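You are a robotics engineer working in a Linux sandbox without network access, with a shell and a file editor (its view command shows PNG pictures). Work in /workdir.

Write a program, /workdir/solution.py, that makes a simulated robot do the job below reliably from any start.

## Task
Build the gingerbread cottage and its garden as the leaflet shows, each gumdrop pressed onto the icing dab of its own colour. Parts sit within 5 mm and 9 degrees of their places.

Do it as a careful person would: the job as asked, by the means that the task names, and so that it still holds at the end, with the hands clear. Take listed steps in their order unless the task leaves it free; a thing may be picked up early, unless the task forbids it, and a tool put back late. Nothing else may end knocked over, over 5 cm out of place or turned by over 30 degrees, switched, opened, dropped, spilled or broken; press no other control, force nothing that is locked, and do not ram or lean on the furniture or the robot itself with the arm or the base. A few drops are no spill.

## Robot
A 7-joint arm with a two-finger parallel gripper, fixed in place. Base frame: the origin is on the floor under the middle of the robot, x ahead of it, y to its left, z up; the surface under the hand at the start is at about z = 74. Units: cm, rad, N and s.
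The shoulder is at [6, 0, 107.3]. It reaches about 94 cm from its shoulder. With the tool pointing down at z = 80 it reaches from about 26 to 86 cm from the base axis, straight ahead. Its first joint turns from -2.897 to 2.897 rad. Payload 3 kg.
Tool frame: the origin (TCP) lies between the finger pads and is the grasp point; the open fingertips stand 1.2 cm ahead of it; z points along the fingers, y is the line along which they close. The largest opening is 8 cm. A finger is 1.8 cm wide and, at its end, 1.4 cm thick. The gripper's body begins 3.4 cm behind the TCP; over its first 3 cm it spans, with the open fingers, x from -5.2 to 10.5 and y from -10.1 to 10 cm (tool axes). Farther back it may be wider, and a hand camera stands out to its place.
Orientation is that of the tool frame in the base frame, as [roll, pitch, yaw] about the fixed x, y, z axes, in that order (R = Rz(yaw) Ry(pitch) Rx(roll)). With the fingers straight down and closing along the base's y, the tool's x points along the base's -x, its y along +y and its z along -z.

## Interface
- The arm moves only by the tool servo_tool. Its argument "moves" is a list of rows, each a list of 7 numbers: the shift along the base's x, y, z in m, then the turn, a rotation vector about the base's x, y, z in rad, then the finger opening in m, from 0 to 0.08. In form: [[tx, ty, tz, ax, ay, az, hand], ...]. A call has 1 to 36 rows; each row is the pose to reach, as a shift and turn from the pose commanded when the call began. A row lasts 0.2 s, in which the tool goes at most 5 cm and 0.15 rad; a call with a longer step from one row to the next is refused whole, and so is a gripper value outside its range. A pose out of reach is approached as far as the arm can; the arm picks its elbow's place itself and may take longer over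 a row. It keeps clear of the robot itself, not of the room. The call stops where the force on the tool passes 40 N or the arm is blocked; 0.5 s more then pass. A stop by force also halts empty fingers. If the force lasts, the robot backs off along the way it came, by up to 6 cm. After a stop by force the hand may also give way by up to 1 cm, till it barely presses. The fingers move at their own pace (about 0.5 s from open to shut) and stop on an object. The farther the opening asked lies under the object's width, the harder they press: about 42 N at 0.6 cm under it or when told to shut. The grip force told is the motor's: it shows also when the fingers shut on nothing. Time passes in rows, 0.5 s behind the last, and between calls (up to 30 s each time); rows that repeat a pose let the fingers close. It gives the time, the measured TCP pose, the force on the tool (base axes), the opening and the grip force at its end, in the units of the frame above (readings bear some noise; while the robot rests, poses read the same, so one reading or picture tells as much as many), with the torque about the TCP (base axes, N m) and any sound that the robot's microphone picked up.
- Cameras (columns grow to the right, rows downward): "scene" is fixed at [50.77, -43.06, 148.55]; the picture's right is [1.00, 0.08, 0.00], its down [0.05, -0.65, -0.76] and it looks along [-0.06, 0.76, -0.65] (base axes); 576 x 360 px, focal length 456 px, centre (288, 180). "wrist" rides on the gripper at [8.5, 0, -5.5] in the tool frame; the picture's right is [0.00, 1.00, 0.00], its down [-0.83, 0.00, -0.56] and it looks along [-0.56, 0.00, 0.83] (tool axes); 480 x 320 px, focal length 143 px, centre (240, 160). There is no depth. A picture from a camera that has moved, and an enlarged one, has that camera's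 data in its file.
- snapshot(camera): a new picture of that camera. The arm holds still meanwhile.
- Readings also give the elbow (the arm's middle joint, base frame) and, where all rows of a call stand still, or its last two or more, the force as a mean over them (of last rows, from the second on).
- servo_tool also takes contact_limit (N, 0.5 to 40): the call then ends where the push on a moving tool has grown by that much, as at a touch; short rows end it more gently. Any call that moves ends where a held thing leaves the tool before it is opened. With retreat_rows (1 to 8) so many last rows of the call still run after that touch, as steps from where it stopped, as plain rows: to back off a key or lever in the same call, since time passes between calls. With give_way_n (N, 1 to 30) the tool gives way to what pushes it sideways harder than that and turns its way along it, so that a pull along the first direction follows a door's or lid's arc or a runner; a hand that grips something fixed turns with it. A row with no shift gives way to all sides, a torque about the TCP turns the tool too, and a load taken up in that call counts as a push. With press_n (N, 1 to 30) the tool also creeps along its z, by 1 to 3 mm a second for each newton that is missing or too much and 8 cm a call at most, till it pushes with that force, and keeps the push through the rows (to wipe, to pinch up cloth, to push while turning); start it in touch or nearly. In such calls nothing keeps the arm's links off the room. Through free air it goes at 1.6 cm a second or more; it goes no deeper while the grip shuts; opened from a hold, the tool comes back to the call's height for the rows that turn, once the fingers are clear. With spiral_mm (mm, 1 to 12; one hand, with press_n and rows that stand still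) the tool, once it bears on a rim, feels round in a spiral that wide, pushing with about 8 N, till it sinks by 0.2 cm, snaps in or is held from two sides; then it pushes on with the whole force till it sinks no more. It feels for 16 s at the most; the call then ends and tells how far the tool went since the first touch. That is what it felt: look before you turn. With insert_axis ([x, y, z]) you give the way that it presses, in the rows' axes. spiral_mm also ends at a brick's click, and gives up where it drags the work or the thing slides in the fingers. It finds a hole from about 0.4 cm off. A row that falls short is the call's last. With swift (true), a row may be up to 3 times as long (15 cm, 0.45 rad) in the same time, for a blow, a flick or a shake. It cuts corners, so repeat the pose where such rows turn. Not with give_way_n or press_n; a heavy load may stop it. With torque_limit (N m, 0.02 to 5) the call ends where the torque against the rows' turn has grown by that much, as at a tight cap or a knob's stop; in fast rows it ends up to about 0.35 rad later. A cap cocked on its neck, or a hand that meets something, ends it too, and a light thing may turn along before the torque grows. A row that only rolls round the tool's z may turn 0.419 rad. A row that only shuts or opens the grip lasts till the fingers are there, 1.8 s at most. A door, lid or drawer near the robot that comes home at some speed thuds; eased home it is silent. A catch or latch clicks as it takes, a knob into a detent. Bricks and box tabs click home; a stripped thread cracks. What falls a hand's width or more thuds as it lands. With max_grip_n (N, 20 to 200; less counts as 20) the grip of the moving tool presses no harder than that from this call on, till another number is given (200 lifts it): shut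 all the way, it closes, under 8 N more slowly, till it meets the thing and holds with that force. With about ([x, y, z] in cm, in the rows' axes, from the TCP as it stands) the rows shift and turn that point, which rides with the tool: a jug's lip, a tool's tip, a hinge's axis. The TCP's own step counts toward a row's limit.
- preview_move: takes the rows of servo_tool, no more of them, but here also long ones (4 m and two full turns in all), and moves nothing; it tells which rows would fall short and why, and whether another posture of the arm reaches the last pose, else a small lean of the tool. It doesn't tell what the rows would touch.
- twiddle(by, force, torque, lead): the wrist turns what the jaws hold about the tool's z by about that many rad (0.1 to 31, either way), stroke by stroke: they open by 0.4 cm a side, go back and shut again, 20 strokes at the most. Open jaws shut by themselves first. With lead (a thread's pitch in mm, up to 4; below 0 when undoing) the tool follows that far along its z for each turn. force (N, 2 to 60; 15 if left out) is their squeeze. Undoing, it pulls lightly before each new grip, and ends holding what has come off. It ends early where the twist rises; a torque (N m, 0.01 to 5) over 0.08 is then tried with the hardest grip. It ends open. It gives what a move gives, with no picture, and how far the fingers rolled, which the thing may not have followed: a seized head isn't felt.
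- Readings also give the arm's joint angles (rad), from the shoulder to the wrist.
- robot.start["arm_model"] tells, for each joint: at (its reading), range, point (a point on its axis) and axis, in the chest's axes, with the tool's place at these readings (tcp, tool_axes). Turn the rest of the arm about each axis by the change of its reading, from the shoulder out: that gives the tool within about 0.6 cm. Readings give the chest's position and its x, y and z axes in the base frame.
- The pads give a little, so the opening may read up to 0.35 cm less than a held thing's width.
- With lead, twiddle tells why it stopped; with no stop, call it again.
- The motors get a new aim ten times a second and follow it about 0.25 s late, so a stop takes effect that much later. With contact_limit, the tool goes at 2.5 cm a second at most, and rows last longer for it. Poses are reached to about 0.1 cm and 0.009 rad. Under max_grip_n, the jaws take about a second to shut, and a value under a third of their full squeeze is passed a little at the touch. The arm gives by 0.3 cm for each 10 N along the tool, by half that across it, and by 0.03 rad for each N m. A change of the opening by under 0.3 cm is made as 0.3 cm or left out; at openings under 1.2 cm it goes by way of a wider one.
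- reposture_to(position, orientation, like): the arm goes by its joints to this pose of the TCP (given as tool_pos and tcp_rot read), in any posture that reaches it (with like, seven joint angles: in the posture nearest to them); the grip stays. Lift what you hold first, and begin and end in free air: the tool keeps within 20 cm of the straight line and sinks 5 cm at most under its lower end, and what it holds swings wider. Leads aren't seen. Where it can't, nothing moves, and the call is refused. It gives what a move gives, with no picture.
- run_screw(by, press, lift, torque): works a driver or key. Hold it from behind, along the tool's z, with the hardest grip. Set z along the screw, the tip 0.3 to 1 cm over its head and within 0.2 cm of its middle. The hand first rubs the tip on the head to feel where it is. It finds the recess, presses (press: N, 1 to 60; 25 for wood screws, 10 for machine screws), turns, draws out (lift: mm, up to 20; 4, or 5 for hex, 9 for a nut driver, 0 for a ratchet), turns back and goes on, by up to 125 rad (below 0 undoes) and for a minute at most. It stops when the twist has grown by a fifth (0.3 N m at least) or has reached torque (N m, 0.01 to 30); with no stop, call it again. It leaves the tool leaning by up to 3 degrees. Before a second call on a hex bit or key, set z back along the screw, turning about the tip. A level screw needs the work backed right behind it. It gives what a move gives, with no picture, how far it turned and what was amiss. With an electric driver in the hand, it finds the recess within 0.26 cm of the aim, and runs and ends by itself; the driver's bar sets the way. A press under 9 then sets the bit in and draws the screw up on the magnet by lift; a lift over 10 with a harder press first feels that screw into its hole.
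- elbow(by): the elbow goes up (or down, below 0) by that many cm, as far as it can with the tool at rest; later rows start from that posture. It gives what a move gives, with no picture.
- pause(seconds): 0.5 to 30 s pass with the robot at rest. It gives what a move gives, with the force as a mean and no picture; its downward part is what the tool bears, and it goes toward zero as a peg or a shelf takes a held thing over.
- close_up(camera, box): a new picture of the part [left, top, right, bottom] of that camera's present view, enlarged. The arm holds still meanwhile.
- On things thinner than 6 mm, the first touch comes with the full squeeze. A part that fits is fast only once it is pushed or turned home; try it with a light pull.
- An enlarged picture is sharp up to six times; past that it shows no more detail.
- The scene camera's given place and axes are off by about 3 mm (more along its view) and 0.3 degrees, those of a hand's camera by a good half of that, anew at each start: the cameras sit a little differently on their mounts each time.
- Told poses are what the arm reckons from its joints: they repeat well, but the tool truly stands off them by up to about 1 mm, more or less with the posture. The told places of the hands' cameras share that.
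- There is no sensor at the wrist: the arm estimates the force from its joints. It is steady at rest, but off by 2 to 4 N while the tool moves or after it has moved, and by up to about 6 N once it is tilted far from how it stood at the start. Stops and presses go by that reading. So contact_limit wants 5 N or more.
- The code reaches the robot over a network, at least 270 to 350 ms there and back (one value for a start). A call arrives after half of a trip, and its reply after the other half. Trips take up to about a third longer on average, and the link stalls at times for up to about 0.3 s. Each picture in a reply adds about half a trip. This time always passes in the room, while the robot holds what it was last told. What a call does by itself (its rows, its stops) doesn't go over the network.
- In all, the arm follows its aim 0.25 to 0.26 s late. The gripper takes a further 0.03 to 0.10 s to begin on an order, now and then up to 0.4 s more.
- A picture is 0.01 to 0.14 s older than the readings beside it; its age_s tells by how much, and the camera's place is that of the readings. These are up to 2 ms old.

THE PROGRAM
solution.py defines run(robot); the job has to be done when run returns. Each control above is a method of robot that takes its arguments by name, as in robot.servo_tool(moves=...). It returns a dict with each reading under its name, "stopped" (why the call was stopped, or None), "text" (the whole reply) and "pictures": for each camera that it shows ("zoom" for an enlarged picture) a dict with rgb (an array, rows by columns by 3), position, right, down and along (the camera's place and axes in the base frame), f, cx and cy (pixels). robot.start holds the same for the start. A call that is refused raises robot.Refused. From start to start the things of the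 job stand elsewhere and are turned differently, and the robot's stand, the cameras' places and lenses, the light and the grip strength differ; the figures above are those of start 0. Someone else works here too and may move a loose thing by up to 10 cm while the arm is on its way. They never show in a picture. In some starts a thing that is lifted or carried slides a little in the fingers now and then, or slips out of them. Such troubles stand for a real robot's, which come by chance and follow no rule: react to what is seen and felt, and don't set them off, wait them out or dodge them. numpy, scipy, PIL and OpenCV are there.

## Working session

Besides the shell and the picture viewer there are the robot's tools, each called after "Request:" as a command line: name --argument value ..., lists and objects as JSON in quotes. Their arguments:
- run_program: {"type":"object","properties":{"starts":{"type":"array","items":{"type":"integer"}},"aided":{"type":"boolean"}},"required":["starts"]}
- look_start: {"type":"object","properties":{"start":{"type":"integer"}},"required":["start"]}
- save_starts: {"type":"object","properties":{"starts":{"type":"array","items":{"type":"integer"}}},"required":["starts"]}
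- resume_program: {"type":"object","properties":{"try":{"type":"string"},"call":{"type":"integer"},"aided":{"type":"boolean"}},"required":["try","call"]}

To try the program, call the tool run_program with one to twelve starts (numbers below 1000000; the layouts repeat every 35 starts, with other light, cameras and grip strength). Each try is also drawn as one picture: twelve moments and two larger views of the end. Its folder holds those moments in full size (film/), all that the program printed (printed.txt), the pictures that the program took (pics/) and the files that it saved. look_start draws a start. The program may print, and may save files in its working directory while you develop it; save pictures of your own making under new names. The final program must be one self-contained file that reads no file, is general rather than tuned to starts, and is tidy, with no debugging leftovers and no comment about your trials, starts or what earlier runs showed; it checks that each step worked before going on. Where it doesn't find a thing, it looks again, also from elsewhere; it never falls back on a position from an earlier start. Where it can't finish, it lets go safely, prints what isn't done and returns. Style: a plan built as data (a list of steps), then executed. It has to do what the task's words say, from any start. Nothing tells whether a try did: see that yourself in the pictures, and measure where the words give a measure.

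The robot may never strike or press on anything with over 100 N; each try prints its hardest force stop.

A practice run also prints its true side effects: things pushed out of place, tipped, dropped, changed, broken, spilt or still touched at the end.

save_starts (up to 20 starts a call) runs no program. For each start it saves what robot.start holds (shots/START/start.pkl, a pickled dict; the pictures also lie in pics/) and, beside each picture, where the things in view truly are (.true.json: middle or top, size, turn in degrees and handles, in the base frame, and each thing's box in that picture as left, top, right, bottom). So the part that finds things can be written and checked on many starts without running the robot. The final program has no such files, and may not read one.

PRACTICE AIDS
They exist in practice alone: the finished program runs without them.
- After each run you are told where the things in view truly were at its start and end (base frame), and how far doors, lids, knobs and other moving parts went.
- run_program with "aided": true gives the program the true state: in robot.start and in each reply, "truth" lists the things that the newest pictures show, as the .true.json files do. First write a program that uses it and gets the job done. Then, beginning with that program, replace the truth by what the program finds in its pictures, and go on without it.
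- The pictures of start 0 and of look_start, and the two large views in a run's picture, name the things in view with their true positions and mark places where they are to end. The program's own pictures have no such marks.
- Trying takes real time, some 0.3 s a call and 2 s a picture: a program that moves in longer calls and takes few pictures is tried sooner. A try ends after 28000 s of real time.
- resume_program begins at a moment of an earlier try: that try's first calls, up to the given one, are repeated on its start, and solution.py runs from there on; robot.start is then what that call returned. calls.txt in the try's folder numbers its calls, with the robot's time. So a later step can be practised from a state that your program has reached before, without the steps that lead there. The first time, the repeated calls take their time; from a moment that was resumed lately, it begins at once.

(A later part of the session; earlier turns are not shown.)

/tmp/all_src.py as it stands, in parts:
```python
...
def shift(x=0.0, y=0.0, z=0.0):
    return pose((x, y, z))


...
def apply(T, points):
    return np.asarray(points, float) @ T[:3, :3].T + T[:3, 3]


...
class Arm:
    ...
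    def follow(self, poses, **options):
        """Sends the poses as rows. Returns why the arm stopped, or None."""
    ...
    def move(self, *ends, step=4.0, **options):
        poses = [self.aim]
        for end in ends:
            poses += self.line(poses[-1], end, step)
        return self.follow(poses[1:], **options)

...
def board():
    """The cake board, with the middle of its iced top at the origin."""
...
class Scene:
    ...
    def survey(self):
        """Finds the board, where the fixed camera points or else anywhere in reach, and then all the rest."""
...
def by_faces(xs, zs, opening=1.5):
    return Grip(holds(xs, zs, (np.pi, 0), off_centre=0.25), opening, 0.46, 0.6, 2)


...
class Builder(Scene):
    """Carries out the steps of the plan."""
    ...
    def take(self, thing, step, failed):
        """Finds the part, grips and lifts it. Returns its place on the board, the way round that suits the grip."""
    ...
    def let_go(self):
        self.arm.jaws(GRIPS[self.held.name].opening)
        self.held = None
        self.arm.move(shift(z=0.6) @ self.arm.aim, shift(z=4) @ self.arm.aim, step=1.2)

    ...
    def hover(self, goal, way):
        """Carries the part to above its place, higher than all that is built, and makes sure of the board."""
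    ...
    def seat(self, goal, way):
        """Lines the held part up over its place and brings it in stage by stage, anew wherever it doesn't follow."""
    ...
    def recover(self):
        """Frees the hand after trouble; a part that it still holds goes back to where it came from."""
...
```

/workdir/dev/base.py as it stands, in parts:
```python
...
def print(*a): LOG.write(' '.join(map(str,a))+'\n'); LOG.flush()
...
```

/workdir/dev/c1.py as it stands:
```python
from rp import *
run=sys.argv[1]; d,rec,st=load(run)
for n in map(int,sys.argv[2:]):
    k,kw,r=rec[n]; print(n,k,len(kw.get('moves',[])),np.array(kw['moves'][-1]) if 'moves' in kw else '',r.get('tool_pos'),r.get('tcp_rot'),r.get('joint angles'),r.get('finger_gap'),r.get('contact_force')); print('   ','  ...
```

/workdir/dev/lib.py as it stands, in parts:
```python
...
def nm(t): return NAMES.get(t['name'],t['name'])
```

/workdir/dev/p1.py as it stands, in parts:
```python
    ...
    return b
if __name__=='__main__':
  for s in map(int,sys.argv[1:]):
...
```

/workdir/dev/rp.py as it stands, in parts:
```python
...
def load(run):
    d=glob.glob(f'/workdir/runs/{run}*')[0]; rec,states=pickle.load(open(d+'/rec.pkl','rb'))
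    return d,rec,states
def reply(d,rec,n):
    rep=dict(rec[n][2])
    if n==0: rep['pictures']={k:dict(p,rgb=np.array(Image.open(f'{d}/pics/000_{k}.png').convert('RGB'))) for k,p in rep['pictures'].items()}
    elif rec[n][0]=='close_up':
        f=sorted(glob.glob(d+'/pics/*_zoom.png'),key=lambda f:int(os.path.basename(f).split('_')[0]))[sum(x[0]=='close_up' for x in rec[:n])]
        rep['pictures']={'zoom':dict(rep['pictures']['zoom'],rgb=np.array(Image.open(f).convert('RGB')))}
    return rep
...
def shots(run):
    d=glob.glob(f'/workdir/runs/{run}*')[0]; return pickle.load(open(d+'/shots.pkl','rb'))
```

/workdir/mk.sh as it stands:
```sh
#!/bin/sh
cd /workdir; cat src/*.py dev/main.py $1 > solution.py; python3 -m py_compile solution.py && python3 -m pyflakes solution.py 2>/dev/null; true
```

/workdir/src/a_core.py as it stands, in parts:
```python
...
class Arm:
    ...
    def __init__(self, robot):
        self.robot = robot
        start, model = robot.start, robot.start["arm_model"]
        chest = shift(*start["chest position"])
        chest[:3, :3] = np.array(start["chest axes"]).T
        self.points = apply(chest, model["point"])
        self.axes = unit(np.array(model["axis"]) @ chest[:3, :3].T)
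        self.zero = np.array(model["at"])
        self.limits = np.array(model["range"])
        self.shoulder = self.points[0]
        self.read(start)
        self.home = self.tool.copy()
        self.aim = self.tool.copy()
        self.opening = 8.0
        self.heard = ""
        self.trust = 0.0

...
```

```bash
cd /workdir && ./mk.sh; sed -n '/STEP wafer/,/STEP forked/p' runs/031_start106/log.txt | grep -v 'refit board' | cut -c1-150; echo; awk '$1>=268 && $1<=364' runs/031_start108/log.txt | grep -v 'refit board' | cut -c1-130; grep -h slid runs/031_*/log.txt | cut -c1-100
```

```text
176 === STEP wafer clock 344.9
178 spot wafer 0.736 [-0.143 -0.143 0.0]
178 refit wafer 0.792 [0.06 -0.023 -0.01] [-0.0 -0.006 0.01]
178 choose wafer 2.009 [-2.588 -0.039 1.634] 0.296 0.955
181 refit wafer 0.969 [0.18 -0.061 0.099] [-0.0 0.016 0.0]
181 refit wafer 0.802 [0.003 0.003 -0.029] [-0.0 0.006 -0.0]
184 gripped 1.33 5.9
187 sight True 0.391 [-0.078 0.013 -0.001] [0.0 -0.001 -0.002] 0.082
187 slid 0.778 [0.595 -0.089 0.314] [0.006 -0.223 -0.01]
187 trouble the wafer has shifted too far in the fingers
195 spot wafer 0.735 [1.429 -2.429 -0.059]
195 refit wafer 0.865 [0.074 -0.044 0.04] [-0.0 -0.009 0.017]
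195 choose wafer 2.983 [0.0 0.071 1.641] -0.0 1.0
199 refit wafer 0.937 [-0.416 0.081 -0.031] [0.0 -0.012 0.006]
199 refit wafer 0.801 [-0.135 -0.037 -0.224] [-0.0 0.021 -0.004]
201 STOP stopped in row 5: the force on the tool changed by as much as was asked; the commanded pose now lies [-1.3, -0.2, 0.2]
201 trouble the fingers met something beside the wafer
204 spot wafer 0.694 [-0.143 0.286 0.221]
204 refit wafer 0.875 [-0.055 -0.036 0.177] [0.0 0.004 -0.014]
204 choose wafer 3.526 [0.0 0.071 1.641] -0.0 1.0
207 refit wafer 0.951 [-0.083 0.063 -0.118] [0.0 -0.026 0.004]
207 refit wafer 0.886 [0.101 0.022 0.177] [0.0 -0.016 0.004]
210 gripped 1.33 6.2
214 sight True 0.838 [0.059 0.083 0.053] [-0.003 0.003 0.003] 0.127
217 sight True 0.851 [-0.033 0.087 -0.015] [-0.003 -0.001 0.006] 0.133
217 entry 0 [-0.137 0.015 0.09] 0.189
219 sight True 0.806 [-0.021 0.079 0.02] [-0.003 -0.001 0.005] 0.119
219 stage None 0.205 [0.046 0.062 0.181] [-1.5 1.3 3.2]
223 examine 0.969 [0.303 -0.062 0.171] [0.0 -0.006 -0.003]
223 inspect 0.35 0.006
223 === STEP forked tree clock 471.8

268 examine 0.985 [-0.003 0.034 0.009] [-0.013 0.004 0.001]
268 inspect 0.062 0.013
268 === STEP fence clock 525.9
270 spot small rack 0.733 [0.25 0.0 -0.038]
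270 refit small rack 0.97 [0.015 0.087 0.042] [-0.0 0.0 0.002]
270 choose fence 0.825 [0.88 -0.0 3.82] -0.435 0.9
274 refit fence 0.919 [0.001 -0.096 -0.003] [0.0 -0.0 -0.0]
277 gripped 0.6 5.4
281 sight True 0.661 [-0.06 -0.008 -0.057] [-0.0 0.002 -0.001] 0.087
281 slid 0.814 [-0.047 -0.006 -0.24] [-0.001 0.087 0.0]
285 sight True 0.975 [0.308 0.012 -0.156] [0.0 -0.005 0.001] 0.349
285 slid 0.962 [0.361 0.015 -0.221] [-0.0 -0.0 0.001]
285 entry 0 [0.468 -0.008 -0.092] 0.479
289 sight True 0.962 [0.01 -0.002 -0.012] [-0.001 -0.0 0.0] 0.016
289 entry 0 [0.016 -0.0 -0.02] 0.03
291 sight True 0.904 [-0.006 0.001 -0.001] [-0.0 0.0 0.0] 0.007
291 stage None 0.072 [0.057 -0.037 -0.01] [-0.9 2.2 0.3]
292 STOP stopped in row 9: the force on the tool changed by as much as was asked; the commanded pose now lies [-0.1, 0.4, 0.3]
293 sight True 0.83 [-0.11 0.008 -0.074] [-0.0 -0.002 0.001] 0.144
293 stage STOP 0.515 [0.048 0.02 0.489] [-0.1 0.4 0.3]
298 sight True 0.922 [-0.082 -0.001 -0.083] [-0.002 -0.003 0.001] 0.13
298 entry 0 [0.031 -0.032 0.069] 0.085
300 sight True 0.925 [-0.107 0.005 -0.063] [0.0 -0.005 -0.0] 0.147
300 stage None 0.093 [0.025 -0.03 -0.07] [0.2 3.1 0.2]
301 STOP stopped in row 9: the force on the tool changed by as much as was asked; the commanded pose now lies [-1.1, 1.5, 1.1]
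302 sight True 0.83 [-0.121 0.005 -0.083] [0.0 -0.004 0.001] 0.165
302 stage STOP 0.5 [0.075 -0.017 0.481] [-1.1 1.5 1.1]
307 sight True 0.911 [-0.085 -0.001 -0.079] [-0.001 -0.003 0.0] 0.128
307 entry 0.04 [0.056 -0.002 0.014] 0.059
309 sight True 0.811 [-0.08 0.014 -0.047] [-0.001 -0.003 0.002] 0.11
309 stage None 0.098 [0.038 -0.028 -0.078] [2.1 0.5 -0.7]
310 STOP stopped in row 9: the force on the tool changed by as much as was asked; the commanded pose now lies [-1.4, 3.0, 1.5]
311 sight True 0.83 [-0.11 0.005 -0.076] [-0.001 -0.006 0.002] 0.161
311 stage STOP 0.501 [0.059 -0.035 0.471] [-1.4 3.0 1.5]
316 sight True 0.974 [-0.233 -0.001 0.169] [-0.001 0.004 0.001] 0.291
316 slid 1.0 [-0.273 0.0 0.219] [-0.001 0.004 0.0]
316 entry -0.04 [-0.236 0.012 -0.16] 0.351
320 sight True 1.0 [0.017 0.0 -0.027] [-0.0 -0.002 0.0] 0.035
320 entry -0.04 [0.022 0.001 -0.02] 0.047
322 sight True 0.981 [0.017 -0.006 0.014] [-0.0 0.001 -0.0] 0.026
322 stage None 0.063 [0.046 -0.016 -0.022] [-1.1 1.6 -0.7]
323 STOP stopped in row 9: the force on the tool changed by as much as was asked; the commanded pose now lies [-0.9, 1.2, 0.5]
324 sight True 0.846 [-0.137 -0.006 -0.102] [0.002 -0.003 -0.002] 0.186
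324 stage STOP 0.48 [-0.067 -0.014 0.46] [-0.9 1.2 0.5]
329 sight True 0.95 [-0.01 -0.011 0.001] [-0.001 0.001 -0.001] 0.016
329 entry 0.02 [0.049 -0.009 -0.144] 0.161
331 sight True 0.962 [0.0 -0.003 0.002] [-0.001 0.0 0.0] 0.004
331 stage None 0.087 [0.068 0.007 -0.045] [0.5 2.1 -0.4]
332 STOP stopped in row 9: the force on the tool changed by as much as was asked; the commanded pose now lies [-1.2, 2.2, 0.7]
333 sight True 0.96 [0.019 -0.001 0.007] [0.0 -0.002 -0.0] 0.023
333 stage STOP 0.288 [0.066 -0.046 0.259] [-1.2 2.2 0.7]
337 examine 1.0 [-0.552 -0.015 0.488] [0.006 0.174 0.003]
337 inspect 0.495 0.174
337 trouble the fence doesn't sit in its place
340 spot board 0.626 [0.0 0.0 -0.048]
342 examine 1.0 [0.011 -0.019 0.042] [0.003 0.004 0.004]
342 choose fence 2.044 [0.839 -0.0 4.187] -0.296 0.955
346 refit fence 0.973 [-0.092 -0.008 0.003] [-0.011 -0.0 0.003]
349 gripped 0.6 5.4
352 sight True 0.702 [-0.056 0.005 -0.023] [-0.0 0.002 0.001] 0.063
352 slid 0.702 [-0.052 0.006 -0.03] [-0.0 0.004 0.001]
356 sight True 0.974 [-0.072 -0.0 0.061] [-0.0 0.001 0.0] 0.095
356 entry 0 [-0.062 0.034 -0.12] 0.158
358 sight True 0.957 [0.016 -0.01 0.007] [0.002 0.003 -0.002] 0.038
358 stage None 0.15 [0.14 -0.036 -0.026] [-1.0 0.6 0.1]
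360 sight True 0.825 [0.085 -0.0 0.04] [-0.0 -0.001 0.0] 0.095
360 stage None 0.234 [0.191 -0.003 -0.004] [-0.6 1.1 2.6]
364 examine 1.0 [-0.012 0.061 -0.07] [0.011 0.003 0.004]
364 inspect 0.079 0.013
364 === STEP red gumdrop clock 683.2
133 slid 0.0 [0.0 0.0 0.0] [0.0 0.0 0.0]
128 slid 0.5 [0.025 -0.01 0.013] [0.0 0.0 -0.0]
130 slid 0.0 [-0.0 -0.0 -0.0] [0.0 0.0 0.0]
187 slid 0.778 [0.595 -0.089 0.314] [0.006 -0.223 -0.01]
243 slid 0.297 [0.035 0.015 -0.003] [-0.003 0.0 0.003]
170 slid 0.936 [-0.096 0.003 0.578] [-0.001 -0.046 -0.001]
130 slid 0.333 [0.008 -0.003 0.001] [0.0 0.0 -0.0]
281 slid 0.814 [-0.047 -0.006 -0.24] [-0.001 0.087 0.0]
285 slid 0.962 [0.361 0.015 -0.221] [-0.0 -0.0 0.001]
316 slid 1.0 [-0.273 0.0 0.219] [-0.001 0.004 0.0]
352 slid 0.702 [-0.052 0.006 -0.03] [-0.0 0.004 0.001]
129 slid 0.25 [0.046 -0.0 0.029] [0.0 0.0 -0.0]
131 slid 0.0 [0.0 -0.0 -0.0] [0.0 0.0 0.0]
130 slid 0.0 [0.0 0.0 0.0] [0.0 0.0 0.0]
145 slid 0.918 [0.083 0.003 0.646] [-0.001 0.04 0.002]
```

```bash
cd /workdir/dev; python3 v1.py 031_start106 178 181 187 195 199 204 207 214; cp ../pics/m.png ../pics/m1.png; python3 v1.py 031_start108 281 284 285 288 289 291 293 300 302 324 333 337; python3 - <<'EOF'
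from rp import *
for run,name,ns in(('031_start106','wafer',(178,181,187,195,199,204,207,214)),('031_start108','fence',(281,284,288,291,293,297,300,302,311,315,322,324,331,333,337))):
    d,rec,st=load(run)
    for n in ns:
        print(n,[(t['centre'],t['yaw'],t['tilt']) for t in rec[n][2].get('truth',[]) if name in t['name']])
EOF
```

```text
178 [([87.9, 15.0, 74.7], 24.0, 0)]
181 [([87.9, 15.0, 74.7], 24.0, 0)]
187 [([43.0, 41.8, 90.9], 138.0, 3)]
195 [([87.9, 15.3, 74.7], 25.0, 12)]
199 [([87.9, 15.3, 74.7], 25.0, 12)]
204 [([87.9, 15.3, 74.7], 25.0, 12)]
207 [([87.9, 15.3, 74.7], 25.0, 12)]
214 [([43.4, 41.5, 90.9], -45.0, 15)]
281 [([56.8, 26.7, 91.3], -127.0, 8), ([50.1, 17.5, 77.1], 54.0, 0)]
284 [([56.7, 26.5, 78.6], -126.0, 13), ([50.1, 17.5, 77.1], 54.0, 0)]
288 [([56.4, 26.1, 78.7], -126.0, 13), ([50.1, 17.5, 77.1], 54.0, 0)]
291 [([56.4, 26.1, 78.0], -126.0, 13), ([50.1, 17.5, 77.1], 54.0, 0)]
293 [([56.4, 26.2, 77.7], -126.0, 11), ([50.1, 17.5, 77.1], 54.0, 0)]
297 [([56.4, 26.1, 79.0], -126.0, 19), ([50.1, 17.5, 77.1], 54.0, 0)]
300 [([56.4, 26.1, 78.1], -126.0, 19), ([50.1, 17.5, 77.1], 54.0, 0)]
302 [([56.4, 26.2, 77.6], -126.0, 11), ([50.1, 17.5, 77.1], 54.0, 0)]
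311 [([56.4, 26.2, 77.6], -126.0, 11), ([50.1, 17.5, 77.1], 54.0, 0)]
315 [([56.4, 26.2, 78.9], -126.0, 18), ([50.1, 17.5, 77.1], 54.0, 0)]
322 [([56.6, 26.4, 78.3], -126.0, 19), ([50.1, 17.5, 77.1], 54.0, 0)]
324 [([56.6, 26.3, 77.6], -126.0, 11), ([50.1, 17.5, 77.1], 54.0, 0)]
331 [([56.6, 26.4, 78.3], -126.0, 19), ([50.1, 17.5, 77.1], 54.0, 0)]
333 [([56.6, 26.4, 77.6], -126.0, 11), ([50.1, 17.5, 77.1], 54.0, 0)]
337 [([56.6, 26.4, 77.6], -126.0, 10), ([50.1, 17.5, 77.1], 54.0, 0)]
```

View /workdir/pics/m1.png

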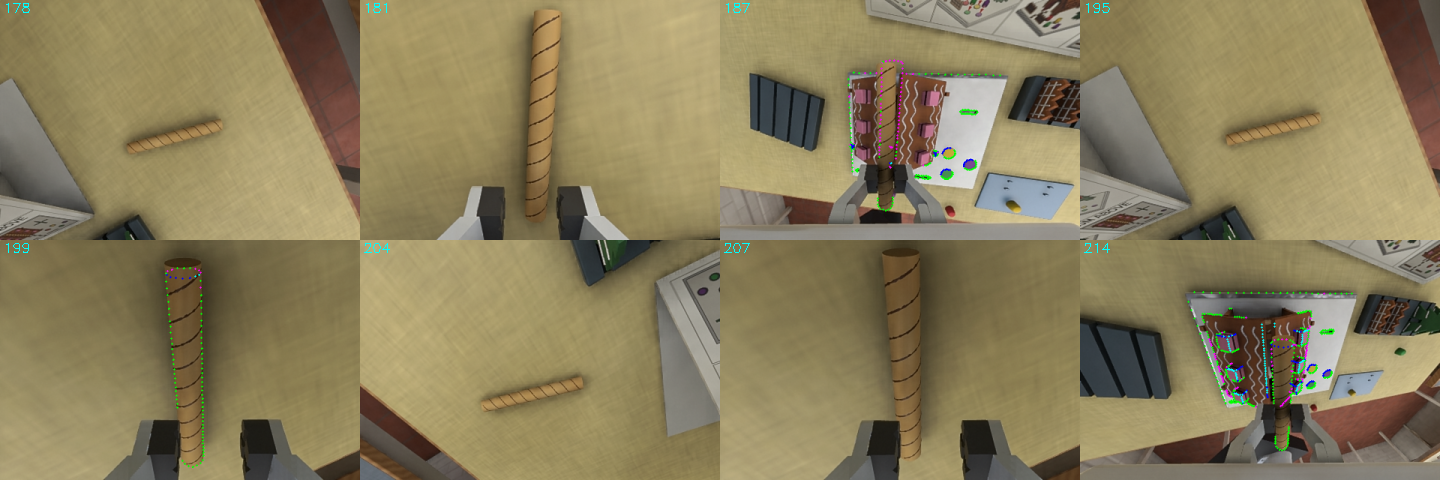

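View /workdir/pics/m.png

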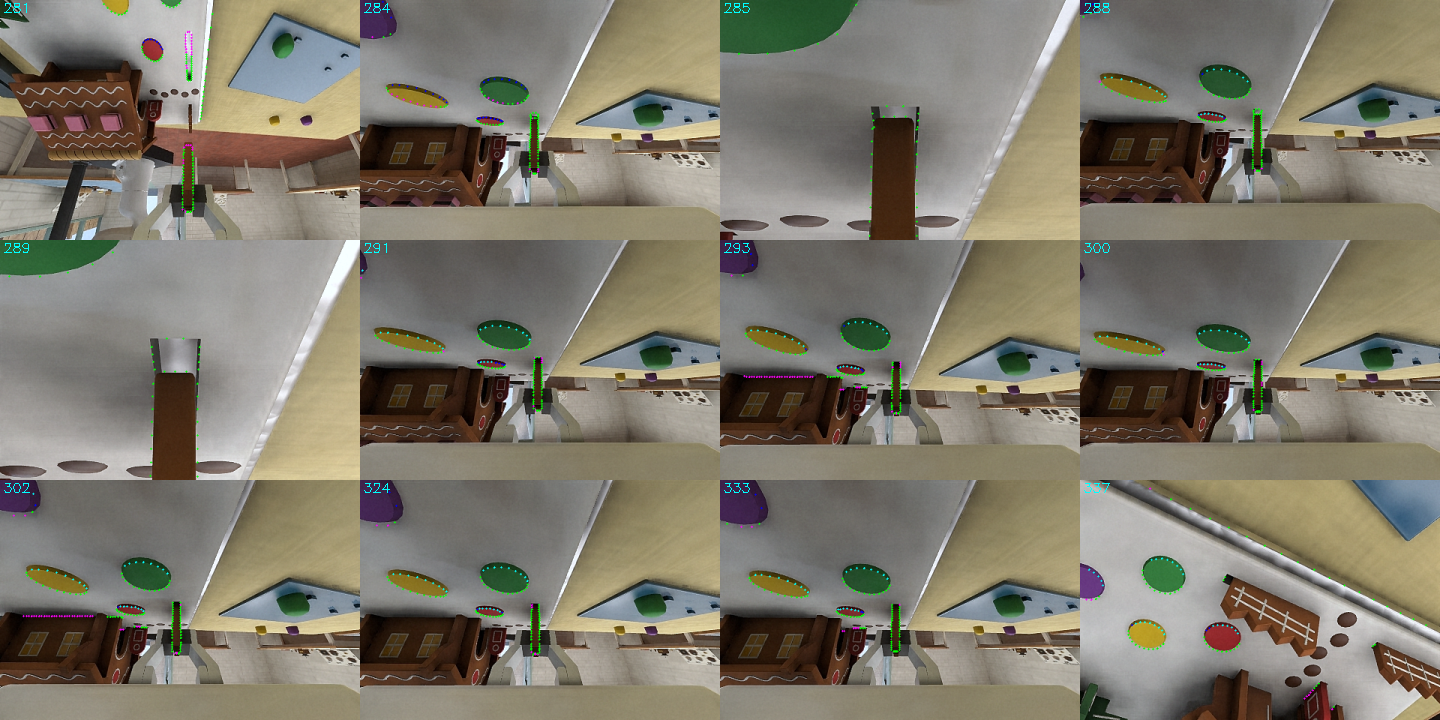

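```bash
cd /workdir/dev && python3 - <<'EOF'
from rp import *
d,rec,st=load('031_start106')
open('/workdir/solution.py','w').write(f'''
import numpy as np
ROWS={rec[242][1]['moves']}
U=np.array([.707,-.707,0]);V=np.array([.707,.707,0])
def run(robot):
    a=robot.servo_tool(moves=ROWS[:10]); p0=np.array(a['tool_pos'])
    def go(d,r=np.zeros(3)):
        a=robot.servo_tool(moves=[[*map(float,d/100),*map(float,r),.0046]]*2); e=np.array(a['tool_pos'])-p0; f=np.array(a['contact_force'])
        print(f"{{e@U:.2f}} {{e@V:.2f}} F {{f@U:.1f}} {{f@V:.1f}} {{f[2]:.1f}} g {{a['finger_gap']}} {{a['finger_force']}}",end=' | ')
        if 'crash' in a['text']: print('CRASH'); raise SystemExit
    try:
      for amp in (3,7,14):
        for D in (V,U):
            print('\\namp',amp,D)
            for k in range(amp): go(D*.07)
            go(-D*.07*amp)
      print('\\nyaw')
      for k in range(12): go(0*U,[0,0,.015])
    except SystemExit: pass
''')
EOF
```

```text
(no output)
```

Request:
resume_program --try "031_start106" --call 240

```text
start 106: the program ran to its end; ended at 525 s after 12 calls; force stops 0; side effects: gb tree0 broken; bit~0/0 is still touched; picture: runs/034_start106/film.png
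truly, at the start (base frame, cm): iced cake board middle [43.9, 35.8, 75.1], turned -45.0 degrees; gingerbread side wall middle [25.5, 57.0, 78.2], turned 28.0 degrees; doorway gable middle [21.9, 63.7, 79.7], turned 28.0 degrees; gingerbread roof panel middle [14.3, 45.2, 75.0], turned 66.0 degrees; gingerbread fence middle [63.3, 28.0, 76.9], turned 40.0 degrees; gingerbread side wall middle [27.3, 53.6, 78.2], turned 28.0 degrees; window gable middle [23.7, 60.3, 79.7], turned 28.0 degrees; gingerbread roof panel middle [6.8, 67.4, 75.0], turned 138.0 degrees; gingerbread fence middle [65.6, 25.3, 76.9], turned 40.0 degrees; forked tree half middle [72.6, 17.0, 78.8], turned 40.0 degrees; pointed tree half middle [70.3, 19.8, 79.1], turned 40.0 degrees; red gingerbread door middle [67.9, 22.5, 77.3], turned 40.0 degrees; wafer roll middle [87.9, 15.0, 74.7], turned 24.0 degrees; red gumdrop middle [38.1, 14.2, 75.0], turned 81.0 degrees; yellow gumdrop middle [50.2, 8.3, 75.5], turned 123.0 degrees; green gumdrop middle [67.8, 9.4, 75.0], turned 149.0 degrees
truly, at the end (base frame, cm): iced cake board middle [43.9, 35.8, 75.1], turned -45.0 degrees; gingerbread side wall middle [46.2, 38.5, 78.4], turned -135.0 degrees; doorway gable middle [39.8, 38.0, 80.9], turned -45.0 degrees; gingerbread roof panel middle [46.1, 38.7, 83.9], turned 135.0 degrees; window gable middle [46.5, 44.9, 80.9], turned -45.0 degrees; gingerbread roof panel middle [40.3, 44.3, 83.9], turned 135.0 degrees; forked tree half middle [-208.5, -2238.0, -5996.0], turned 136.0 degrees; red gingerbread door middle [37.2, 37.7, 77.5], turned -135.0 degrees; wafer roll middle [43.3, 41.6, 86.6], turned -45.0 degrees; purple gumdrop middle [29.7, 27.2, 75.0], turned -100.0 degrees; narrow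 slotted block middle [68.0, 22.4, 75.0], turned -50.0 degrees; leaflet middle [71.1, 46.8, 87.3], turned -55.0 degrees; blue sweet tile middle [52.7, 8.8, 74.5], turned -48.0 degrees; wide slotted block middle [24.6, 58.7, 75.0], turned -62.0 degrees

amp 3 [0.707 0.707 0.   ]
-0.02 -0.02 F -1.1 -2.0 -0.6 g 0.61 3.7 | -0.03 0.10 F -1.3 -3.6 -0.6 g 0.61 4.5 | -0.03 0.10 F -1.3 -3.5 -0.8 g 0.61 4.7 | -0.04 -0.02 F -1.1 -2.5 -1.4 g 0.61 4.6 | 
amp 3 [ 0.707 -0.707  0.   ]
-0.04 -0.02 F -1.4 -2.5 -1.3 g 0.61 3.9 | 0.11 -0.04 F -1.9 -2.3 -1.3 g 0.61 4.3 | 0.11 -0.04 F -1.8 -2.6 -1.6 g 0.61 4.4 | -0.04 -0.04 F -1.9 -2.3 -1.1 g 0.61 4.2 | 
amp 7 [0.707 0.707 0.   ]
-0.02 -0.04 F -1.9 -2.8 -1.1 g 0.61 4.9 | -0.04 0.08 F -1.6 -3.3 -1.0 g 0.61 4.4 | -0.03 0.17 F -1.0 -1.6 -1.7 g 0.72 21.9 | CRASH
```

```bash
cd /workdir/dev && cat > x_bend.py <<'EOF'
import sys
from rp import *
d,rec,st=load('031_start106')
n,sq,D=int(sys.argv[1]),float(sys.argv[2]),sys.argv[3]
open('/workdir/solution.py','w').write(f'''
import numpy as np
ROWS={rec[242][1]['moves']}
U=np.array([.707,-.707,0]);V=np.array([.707,.707,0])
def run(robot):
    a=robot.servo_tool(moves=ROWS[:{n}]); p0=np.array(a['tool_pos'])
    last=None
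    for k in range(30):
        a=robot.servo_tool(moves=[[*map(float,({D})*.0003),0,0,0,{sq}/100]]*3); e=np.array(a['tool_pos'])-p0; f=np.array(a['contact_force'])
        s=f"{{e@U:.2f}} {{e@V:.2f}}"
        if s!=last: print(k,s,f"r{{a['tcp_rot'][0]}} F {{f@U:.1f}} {{f@V:.1f}} {{f[2]:.1f}} g {{a['finger_gap']}} {{a['finger_force']}}",end=' | ')
        last=s
        if 'crash' in a['text']: print('CRASH',k,s); break
''')
EOF
python3 x_bend.py 10 0.46 "(-V)"
```

```text
(no output)
```

Request:
resume_program --try "031_start106" --call 240

```text
start 106: the program ran to its end; ended at 523 s after 9 calls; force stops 0; side effects: gb tree0 broken; bit~0/0 is still touched; picture: runs/035_start106/film.png
truly, at the start (base frame, cm): iced cake board middle [43.9, 35.8, 75.1], turned -45.0 degrees; gingerbread side wall middle [25.5, 57.0, 78.2], turned 28.0 degrees; doorway gable middle [21.9, 63.7, 79.7], turned 28.0 degrees; gingerbread roof panel middle [14.3, 45.2, 75.0], turned 66.0 degrees; gingerbread fence middle [63.3, 28.0, 76.9], turned 40.0 degrees; gingerbread side wall middle [27.3, 53.6, 78.2], turned 28.0 degrees; window gable middle [23.7, 60.3, 79.7], turned 28.0 degrees; gingerbread roof panel middle [6.8, 67.4, 75.0], turned 138.0 degrees; gingerbread fence middle [65.6, 25.3, 76.9], turned 40.0 degrees; forked tree half middle [72.6, 17.0, 78.8], turned 40.0 degrees; pointed tree half middle [70.3, 19.8, 79.1], turned 40.0 degrees; red gingerbread door middle [67.9, 22.5, 77.3], turned 40.0 degrees; wafer roll middle [87.9, 15.0, 74.7], turned 24.0 degrees; red gumdrop middle [38.1, 14.2, 75.0], turned 81.0 degrees; yellow gumdrop middle [50.2, 8.3, 75.5], turned 123.0 degrees; green gumdrop middle [67.8, 9.4, 75.0], turned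 149.0 degrees
truly, at the end (base frame, cm): iced cake board middle [43.9, 35.8, 75.1], turned -45.0 degrees; gingerbread side wall middle [46.2, 38.5, 78.4], turned -135.0 degrees; doorway gable middle [39.8, 38.0, 80.9], turned -45.0 degrees; gingerbread roof panel middle [46.1, 38.7, 83.9], turned 135.0 degrees; window gable middle [46.5, 44.9, 80.9], turned -45.0 degrees; gingerbread roof panel middle [40.3, 44.3, 83.9], turned 135.0 degrees; forked tree half middle [-208.6, -2238.1, -5996.0], turned 136.0 degrees; wafer roll middle [43.3, 41.6, 86.6], turned -45.0 degrees; purple gumdrop middle [29.7, 27.2, 75.0], turned -100.0 degrees; narrow slotted block middle [68.0, 22.4, 75.0], turned -50.0 degrees; leaflet middle [71.1, 46.8, 87.3], turned -55.0 degrees; blue sweet tile middle [52.7, 8.8, 74.5], turned -48.0 degrees; wide slotted block middle [24.6, 58.7, 75.0], turned -62.0 degrees
0 -0.01 -0.01 r3.138 F -1.3 -1.9 -1.0 g 0.61 4.6 | 2 -0.04 -0.15 r3.14 F -0.7 -0.8 -0.9 g 0.61 4.1 | 7 -0.02 -0.26 r3.141 F -0.8 -1.5 -0.8 g 0.81 22.3 | CRASH 7 -0.02 -0.26
```

```bash
cd /workdir && cat > dev/x_bend2.py <<'EOF'

def _run(robot):
    b=Builder(robot); b.survey(); arm=b.arm
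    for k,z in ((8,8.1),(10,3.2),(11,4.1),(4,4.6),(0,6.45),(1,7.15)):
        step=PLAN[k]; GRIPS[step.part]=by_faces([0],[z])
        thing=next(t for t in b.things if t.name==step.part and not t.placed)
        try:
            goal=b.take(thing,step,[]); way=step.way(thing.shape,goal); b.hover(goal,way); b.seat(goal,way)
        except Trouble as t:
            print(step.part,t); b.recover(); continue
        D=(b.board.T@goal)[:3,1]; p0=arm.tool[:3,3].copy(); f0=arm.force.copy(); last=None; arm.heard=''; o=f'{step.part} {z}: '
        for n in range(28):
            T=shift(*D*.035)@arm.aim; arm.follow([T,T])
            s=f'{(arm.tool[:3,3]-p0)@D:.2f}'
            if s!=last or 'crash' in arm.heard: o+=f'{s} F{(arm.force-f0)@D:.1f} g{arm.gap} {arm.reply["finger_force"]} | '
            last=s
            if 'crash' in arm.heard: o+='CRASH'; break
        else:
            arm.move(shift(*-D*.035*28)@arm.aim,step=.2)
        print(o)
        b.let_go(); thing.placed=True; thing.carrier,thing.local=b.board,goal
EOF
./mk.sh dev/x_bend2.py
```

```text
(no output)
```

Request:
run_program --starts '[106]' --aided true

```text
start 106: the program ran to its end; ended at 429 s after 263 calls; force stops 0; side effects: gb fence1 broken; gb tree0 broken; gb door broken; picture: runs/036_start106/film.png
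truly, at the start (base frame, cm): iced cake board middle [43.9, 35.8, 75.1], turned -45.0 degrees; gingerbread side wall middle [25.5, 57.0, 78.2], turned 28.0 degrees; doorway gable middle [21.9, 63.7, 79.7], turned 28.0 degrees; gingerbread roof panel middle [14.3, 45.2, 75.0], turned 66.0 degrees; gingerbread fence middle [63.3, 28.0, 76.9], turned 40.0 degrees; gingerbread side wall middle [27.3, 53.6, 78.2], turned 28.0 degrees; window gable middle [23.7, 60.3, 79.7], turned 28.0 degrees; gingerbread roof panel middle [6.8, 67.4, 75.0], turned 138.0 degrees; gingerbread fence middle [65.6, 25.3, 76.9], turned 40.0 degrees; forked tree half middle [72.6, 17.0, 78.8], turned 40.0 degrees; pointed tree half middle [70.3, 19.8, 79.1], turned 40.0 degrees; red gingerbread door middle [67.9, 22.5, 77.3], turned 40.0 degrees; wafer roll middle [87.9, 15.0, 74.7], turned 24.0 degrees; red gumdrop middle [38.1, 14.2, 75.0], turned 81.0 degrees; yellow gumdrop middle [50.2, 8.3, 75.5], turned 123.0 degrees; green gumdrop middle [67.8, 9.4, 75.0], turned 149.0 degrees
truly, at the end (base frame, cm): iced cake board middle [44.0, 35.9, 75.1], turned -45.0 degrees; gingerbread side wall middle [46.3, 38.6, 78.5], turned 45.0 degrees; doorway gable middle [21.9, 63.6, 79.7], turned 28.0 degrees; gingerbread roof panel middle [14.3, 45.2, 75.0], turned 66.0 degrees; gingerbread fence middle [63.4, 28.0, 76.9], turned 40.0 degrees; gingerbread side wall middle [40.1, 44.3, 79.2], turned 45.0 degrees; window gable middle [23.7, 60.3, 79.7], turned 28.0 degrees; gingerbread roof panel middle [6.8, 67.4, 75.0], turned 138.0 degrees; gingerbread fence middle [-137.8, -2167.3, -5997.9], turned 135.0 degrees; forked tree half middle [-208.4, -2237.9, -5996.0], turned -44.0 degrees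; pointed tree half middle [68.3, 18.0, 79.2], turned 40.0 degrees; red gingerbread door middle [-350.1, -2379.3, -5997.5], turned -135.0 degrees; wafer roll middle [87.9, 15.0, 74.7], turned 24.0 degrees; yellow gumdrop middle [50.2, 8.3, 75.5], turned 123.0 degrees; green gumdrop middle [67.8, 9.4, 75.0], turned 149.0 degrees; purple gumdrop middle [29.7, 27.2, 75.0], turned -100.0 degrees
forked tree 8.1: 0.00 F0.4 g0.58 4.2 | 0.10 F-0.3 g0.58 4.0 | 0.16 F-0.2 g0.58 4.5 | 0.23 F-0.5 g0.61 4.1 | 0.28 F-0.6 g0.61 4.9 | 0.33 F-0.9 g0.61 5.0 | 0.40 F-1.3 g0.61 4.7 | 0.46 F-0.1 g0.78 21.5 | CRASH
fence 3.2: 0.00 F-0.0 g0.61 4.6 | 0.02 F-1.5 g0.61 4.4 | 0.12 F-1.7 g0.61 4.9 | 0.14 F-1.7 g0.61 4.2 | 0.28 F0.8 g0.75 22.1 | CRASH
fence the fence has slipped out of the fingers
door 4.6: 0.00 F-0.1 g0.58 4.8 | -0.01 F-0.1 g0.58 4.4 | 0.10 F-1.3 g0.61 4.5 | 0.11 F-1.3 g0.61 5.0 | 0.12 F-1.1 g0.61 4.6 | 0.29 F1.5 g0.64 21.2 | CRASH
wall 6.45: 0.04 F-0.6 g0.61 4.7 | 0.06 F-0.9 g0.61 4.8 | 0.08 F-0.7 g0.61 4.9 | 0.13 F-1.4 g0.61 4.4 | 0.14 F-1.4 g0.61 5.2 | 0.15 F-1.3 g0.61 5.0 | 0.19 F-1.9 g0.61 4.7 | 0.26 F-2.7 g0.64 6.8 | 0.34 F-2.8 g0.64 7.2 | 0.35 F-2.5 g0.64 7.1 | 0.40 F-3.3 g0.67 7.2 | 0.45 F-3.5 g0.67 7.8 | 0.51 F-4.0 g0.67 7.8 | 0.52 F-3.7 g0.7 7.9 | 0.58 F-3.9 g0.7 9.1 | 0.59 F-3.5 g0.7 8.7 | 0.62 F-5.3 g0.7 9.4 | 
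wall 7.15: 0.01 F0.0 g0.58 4.0 | 0.13 F-0.4 g0.58 3.8 | 0.14 F-0.2 g0.58 3.6 | 0.25 F-0.6 g0.58 4.2 | 0.40 F-0.2 g0.61 4.1 | 0.49 F-0.6 g0.58 5.1 | 0.50 F-0.5 g0.58 4.6 | 0.56 F-0.3 g0.61 5.5 | 0.57 F-0.7 g0.61 5.3 | 0.58 F-1.1 g0.61 5.4 | 0.59 F-3.0 g0.61 4.9 | 0.60 F-4.4 g0.61 5.6 |
```

```bash
cd /workdir && awk '$1>=229 && $1<=250' runs/031_start107/log.txt | cut -c1-170;  awk '$1>=346 && $1<=398' runs/031_start107/log.txt | grep -v 'refit board'| cut -c1-130; cd dev; python3 c1.py 031_start107 237 238 239 | cut -c1-330; python3 - <<'EOF'
from rp import *
d,rec,st=load('031_start107')
print(np.array(rec[239][1]['moves'])[:6,:3]*100)
for n in range(230,250):
    T=[(t['centre'],t['yaw'],t['tilt']) for t in rec[n][2].get('truth',[]) if 'pointed' in t['name']]
    if T and rec[n][0]=='close_up': print(n,T)
for n in range(346,398):
    T=[(t['centre'],t['tilt']) for t in rec[n][2].get('truth',[]) if 'yellow' in t['name']]
    if T and rec[n][0]=='close_up': print(n,T)
EOF
python3 v1.py 031_start107 346-385
```

```text
229 refit board 1.0 [0.038 -0.004 -0.021] [0.0 0.0 0.001]
229 examine 0.887 [-0.065 -0.014 0.014] [0.002 0.001 0.003]
229 inspect 0.064 0.004
229 === STEP pointed tree clock 478.7
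231 spot small rack 0.708 [0.0 0.0 -0.027]
231 refit small rack 0.958 [-0.017 -0.084 0.039] [-0.0 0.0 -0.014]
231 choose pointed tree 0.12 [0.0 -0.0 8.5] -0.0 1.0
235 refit pointed tree 0.973 [0.086 0.027 -0.005] [0.005 0.0 -0.017]
238 gripped 0.6 7.3
239 STOP stopped in row 4: the held thing left the tool; the commanded pose is now the measured one [-1.9, 1.3, -0.4]
239 trouble the pointed tree has slipped out of the fingers
244 spot small rack 0.69 [0.0 0.0 -0.039]
244 refit small rack 0.97 [-0.064 -0.02 0.035] [-0.0 0.0 0.02]
246 refit small rack 0.862 [-0.05 -0.034 0.008] [0.0 0.0 0.001]
246 examine 0.865 [-0.134 -0.056 0.037] [-0.012 -0.002 0.012]
246 choose pointed tree 1.12 [0.0 -0.0 8.5] -0.0 1.0
250 refit pointed tree 0.965 [-0.016 0.011 -0.034] [0.006 0.002 -0.02]
346 === STEP yellow gumdrop clock 713.0
348 spot yellow gumdrop 0.711 [0.3 -0.4 0.0]
348 refit yellow gumdrop 0.688 [0.105 -0.045 0.115] [0.0 -0.0 -0.0]
348 choose yellow gumdrop 0.049 [0.045 -0.0 1.717] -0.149 0.989
351 refit yellow gumdrop 0.548 [0.267 0.203 0.226] [0.0 0.0 -0.0]
351 refit yellow gumdrop 0.581 [0.063 -0.003 0.047] [-0.0 -0.0 -0.0]
354 gripped 2.0 14.4
358 sight True 0.879 [-0.027 -0.003 -0.038] [0.0 -0.001 -0.0] 0.048
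361 sight True 0.963 [-0.086 -0.0 -0.023] [-0.0 0.0 -0.0] 0.089
361 entry 0 [-0.036 0.004 -0.101] 0.119
362 STOP stopped in row 4: the force on the tool changed by as much as was asked; the commanded pose now lies [-2.2, 0.3, 2.7]
363 sight True 0.955 [-0.048 0.004 -0.031] [-0.0 0.0 -0.0] 0.058
363 stage STOP 0.312 [-0.041 -0.011 0.305] [-2.2 0.3 2.7]
367 examine 1.0 [-0.397 -0.087 0.022] [0.008 0.007 -0.001]
367 inspect 0.403 0.01
367 trouble the yellow gumdrop doesn't sit in its place
370 spot board 0.663 [0.0 0.0 0.048]
372 examine 1.0 [0.013 -0.009 -0.012] [0.006 0.001 -0.003]
372 choose yellow gumdrop 0.086 [0.045 -0.0 1.717] -0.149 0.989
375 refit yellow gumdrop 1.0 [0.022 -0.035 0.019] [-0.0 -0.0 -0.0]
375 refit yellow gumdrop 1.0 [-0.071 -0.0 -0.068] [-0.0 0.0 -0.0]
378 gripped 1.94 8.5
381 sight True 1.0 [-0.005 0.004 0.012] [-0.0 0.0 0.0] 0.014
384 sight True 1.0 [-0.013 -0.001 0.026] [-0.0 -0.0 0.0] 0.03
384 entry 0 [-0.017 -0.054 -0.045] 0.077
386 sight True 1.0 [0.004 -0.0 0.026] [-0.0 -0.0 0.0] 0.027
386 stage None 0.182 [0.12 0.024 0.133] [-0.9 0.5 4.0]
390 examine 1.0 [0.002 -0.062 0.005] [-0.001 -0.008 -0.001]
390 inspect 0.061 0.008
394 press 0.0 0.3 [-0.9 -0.9 6.1] 0.169
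395 press 0.0 0.45 [-2.0 -2.0 10.0] 0.159
396 press 0.0 0.6 [-2.1 -2.5 11.8] 0.139
397 SOUND heard: snap
397 press 0.0 0.75 [-4.0 -4.3 13.1] 0.069
398 === STEP green gumdrop clock 806.7
237 servo_tool 5 [ 0.    -0.    -0.02   0.     0.     0.     0.015] [77.54, 24.27, 83.3] [3.142, 0.003, -2.368] [0.499, 0.963, -0.255, 1.229, 0.253, 0.976, -0.564] 1.5 [-0.9, 0.0, 0.2]
    
238 servo_tool 1 [0.    0.    0.    0.    0.    0.    0.005] [77.53, 24.25, 83.33] [-3.141, -0.004, -2.375] [0.501, 0.967, -0.257, 1.222, 0.251, 0.986, -0.555] 0.6 [-0.9, 0.5, 0.6]
    mean force: [-0.99, 0.23, 0.76]
239 servo_tool 4 [0.    0.    0.035 0.    0.    0.    0.005] [77.55, 24.27, 86.65] [-3.141, -0.002, -2.375] [0.503, 0.915, -0.26, 1.227, 0.239, 1.03, -0.55] 0.4 [-1.9, 1.3, -0.4]
    stopped in row 4: the held thing left the tool; the commanded pose is now the measured one
[[0.  0.  0.5]
 [0.  0.  1.5]
 [0.  0.  2.5]
 [0.  0.  3.5]]
231 [([77.5, 24.3, 79.1], 45.0, 0)]
235 [([77.5, 24.3, 79.1], 45.0, 0)]
244 [([77.6, 24.3, 79.1], 44.0, 0)]
246 [([77.6, 24.3, 79.1], 44.0, 0)]
348 [([60.2, 24.8, 75.4], 28)]
351 [([60.2, 24.8, 75.4], 28)]
358 [([53.3, 47.7, 89.6], 21)]
361 [([53.4, 47.6, 78.2], 21)]
363 [([53.3, 47.6, 77.5], 21)]
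367 [([53.0, 47.3, 77.2], 0)]
370 [([53.0, 47.3, 77.2], 0)]
372 [([53.0, 47.3, 77.2], 0)]
375 [([53.0, 47.3, 77.2], 0)]
381 [([53.4, 47.6, 89.7], 1)]
384 [([53.3, 47.5, 78.2], 1)]
386 [([53.4, 47.6, 77.3], 2)]
390 [([53.4, 47.6, 77.3], 0)]
```

View /workdir/pics/m.png

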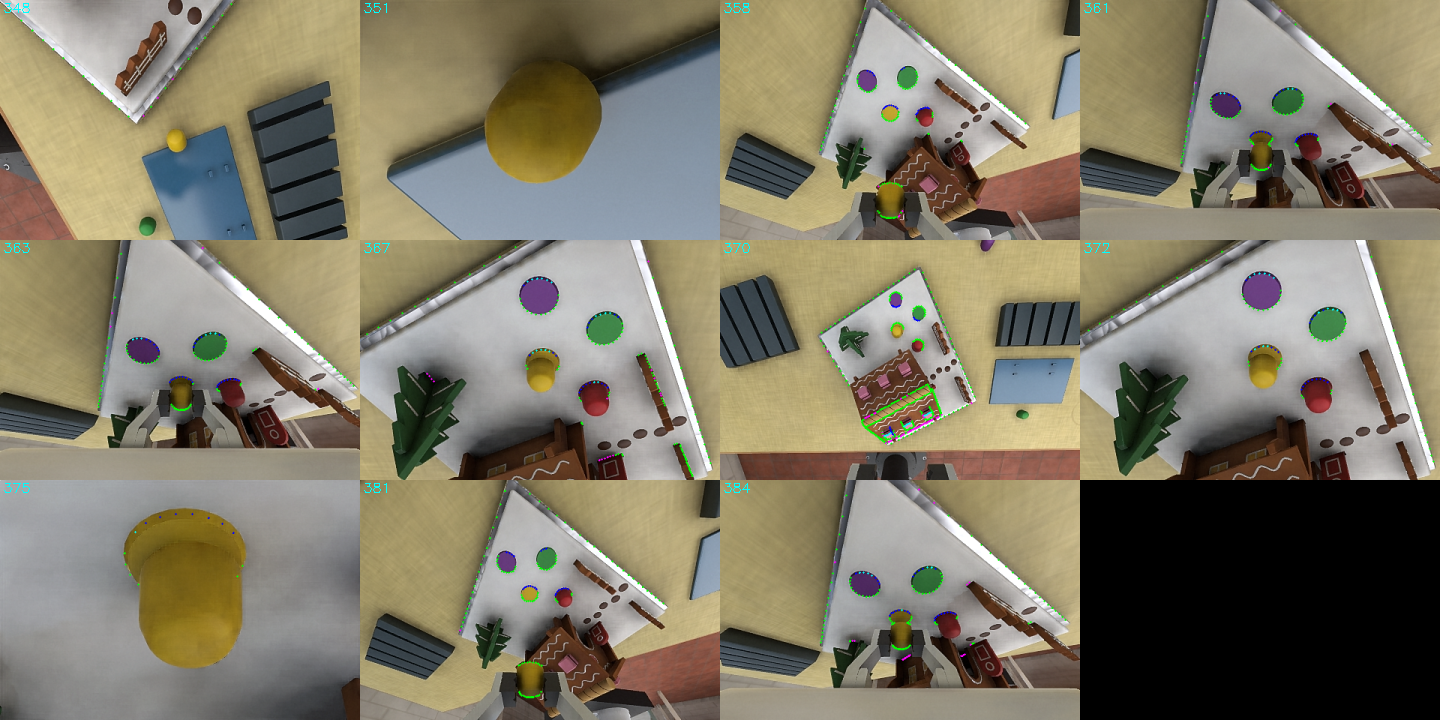

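```bash
cd /workdir/dev && cat > s1.py <<'EOF'
from rp import *
def episodes(run):
    d,rec,st=load(run); S=shots(run); cur=[]
    for n in sorted(S):
        things,held,hold,white,amend,aim,gap=S[n]
        if held is None:
            if cur: yield cur
            cur=[]; continue
        name=things[held][0]; p=rec[n][2]['pictures']['zoom']
        T=shift(*p['position']); T[:3,:3]=Rotation.from_matrix(np.array([p[k] for k in('right','down','along')]).T).as_matrix(); tool=T@inv(MOUNT)
        L=[t for t in rec[n][2].get('truth',[]) if nm(t)==name and np.linalg.norm(np.array(t['centre'])-tool[:3,3])<8]
        if L: cur.append((n,name,tool,hold,min(L,key=lambda t:np.linalg.norm(np.array(t['centre'])-tool[:3,3]))))
    if cur: yield cur
if __name__=='__main__':
  for run in sorted(os.path.basename(r) for k in sys.argv[1:] for r in glob.glob(f'/workdir/runs/{k}*')):
    o=''
    for ep in episodes(run):
        name=ep[0][1]; sh=SHAPES[name]; nominal=ep[0][3]; last=np.zeros(2); s=''
        for n,_,tool,hold,t in ep:
            P=tool@nominal; dz=t['centre'][2]-apply(P,sh.middle)[2]; dt=t['tilt']-np.degrees(np.arccos(min(1,P[2,2])))
            dx=(np.array(t['centre'])-apply(P,sh.middle))@tool[:3,0]
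            if abs(dz-last[0])>.17 or (abs(dt-last[1])>2.2 and 'wafer' not in name and 'gum' not in name): s+=f' {n}({ep.index([e for e in ep if e[0]==n][0])}):z{dz:.2f},x{dx:.2f},t{dt:.0f}'; last=np.array([dz,dt])
        if s: o+=f' [{name[:6]}{s}]'
    print(run,o)
EOF
python3 s1.py 026 027 028 030 031 2>&1 | cut -c1-420
```

```text
Traceback (most recent call last):
  File "/workdir/dev/s1.py", line 17, in <module>
    for ep in episodes(run):
              ~~~~~~~~^^^^^
  File "/workdir/dev/s1.py", line 3, in episodes
    d,rec,st=load(run); S=shots(run); cur=[]
                          ~~~~~^^^^^
  File "/workdir/dev/rp.py", line 44, in shots
    d=glob.glob(f'/workdir/runs/{run}*')[0]; return pickle.load(open(d+'/shots.pkl','rb'))
                                                                ~~~~^^^^^^^^^^^^^^^^^^^^^
FileNotFoundError: [Errno 2] No such file or directory: '/workdir/runs/026_start38/shots.pkl'
```

```bash
cd /workdir/dev && ls ../runs/*/shots.pkl | cut -d/ -f3 | tr '\n' ' '; python3 s1.py 028 030 031 2>&1 | cut -c1-420
```

```text
028_start38 028_start50 028_start61 028_start68 029_start50 030_start70 030_start71 030_start74 030_start76 030_start77 030_start79 031_start105 031_start106 031_start107 031_start108 031_start109 031_start110 036_start106 028_start38  [door 122(0):z-0.19,x0.29,t1 128(3):z0.04,x0.10,t1 151(13):z0.32,x-0.20,t5] [pointe 255(0):z-0.67,x0.06,t-0 260(2):z-0.19,x-0.09,t-0] [fence 294(1):z-0.44,x1.29,t1 301(4):z-0.71,x1.29,t-0 308(8):z-0.53,x1.19,t0 324(15):z0.11,x0.80,t13 332(18):z0.50,x0.75,t13 337(21):z0.61,x0.78,t5]
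028_start50  [wafer 181(0):z-0.23,x0.13,t1] [yellow 316(0):z0.17,x0.49,t20]
028_start61  [fence 255(4):z0.51,x-0.38,t11 264(8):z1.17,x-0.32,t5 268(9):z1.03,x-0.40,t-17 275(13):z1.14,x-0.41,t-14 279(14):z1.03,x-0.46,t-20 293(21):z1.30,x-0.39,t-20 304(25):z1.48,x-0.31,t-23 313(30):z1.84,x-0.31,t-32 333(38):z2.01,x-0.24,t-31 338(41):z2.09,x-0.15,t-34]
028_start68  [doorwa 100(0):z-0.42,x-0.02,t-1] [roof 144(0):z-0.27,x0.07,t1] [pointe 228(0):z-0.42,x-0.03,t-0]
030_start70 
030_start71 
030_start74  [wall 30(0):z-0.37,x-0.08,t0] [doorwa 101(0):z-0.61,x0.15,t-0]
030_start76  [roof 145(0):z-0.18,x0.19,t-0 150(2):z-0.17,x0.19,t-4] [roof 174(0):z-0.31,x-0.13,t1] [wafer 195(0):z-0.21,x0.05,t1] [fence 263(0):z-0.17,x-0.28,t-2 275(6):z-0.05,x-0.16,t2]
030_start77 
030_start79 
031_start105 
031_start106  [roof 170(1):z0.17,x-0.08,t1] [wafer 187(0):z-0.25,x-0.18,t3] [wafer 214(0):z-0.39,x0.15,t15]
031_start107  [roof 170(0):z-0.49,x-0.25,t3] [red gu 333(1):z-0.18,x-0.11,t-0]
031_start108  [fence 293(6):z0.26,x-0.16,t6] [fence 360(4):z0.07,x-0.26,t3]
031_start109 
031_start110  [roof 145(0):z-0.59,x-0.02,t2] [wafer 192(1):z-0.26,x-0.07,t5] [pointe 235(0):z-0.69,x0.06,t-0 240(2):z-0.40,x0.13,t-0]
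```

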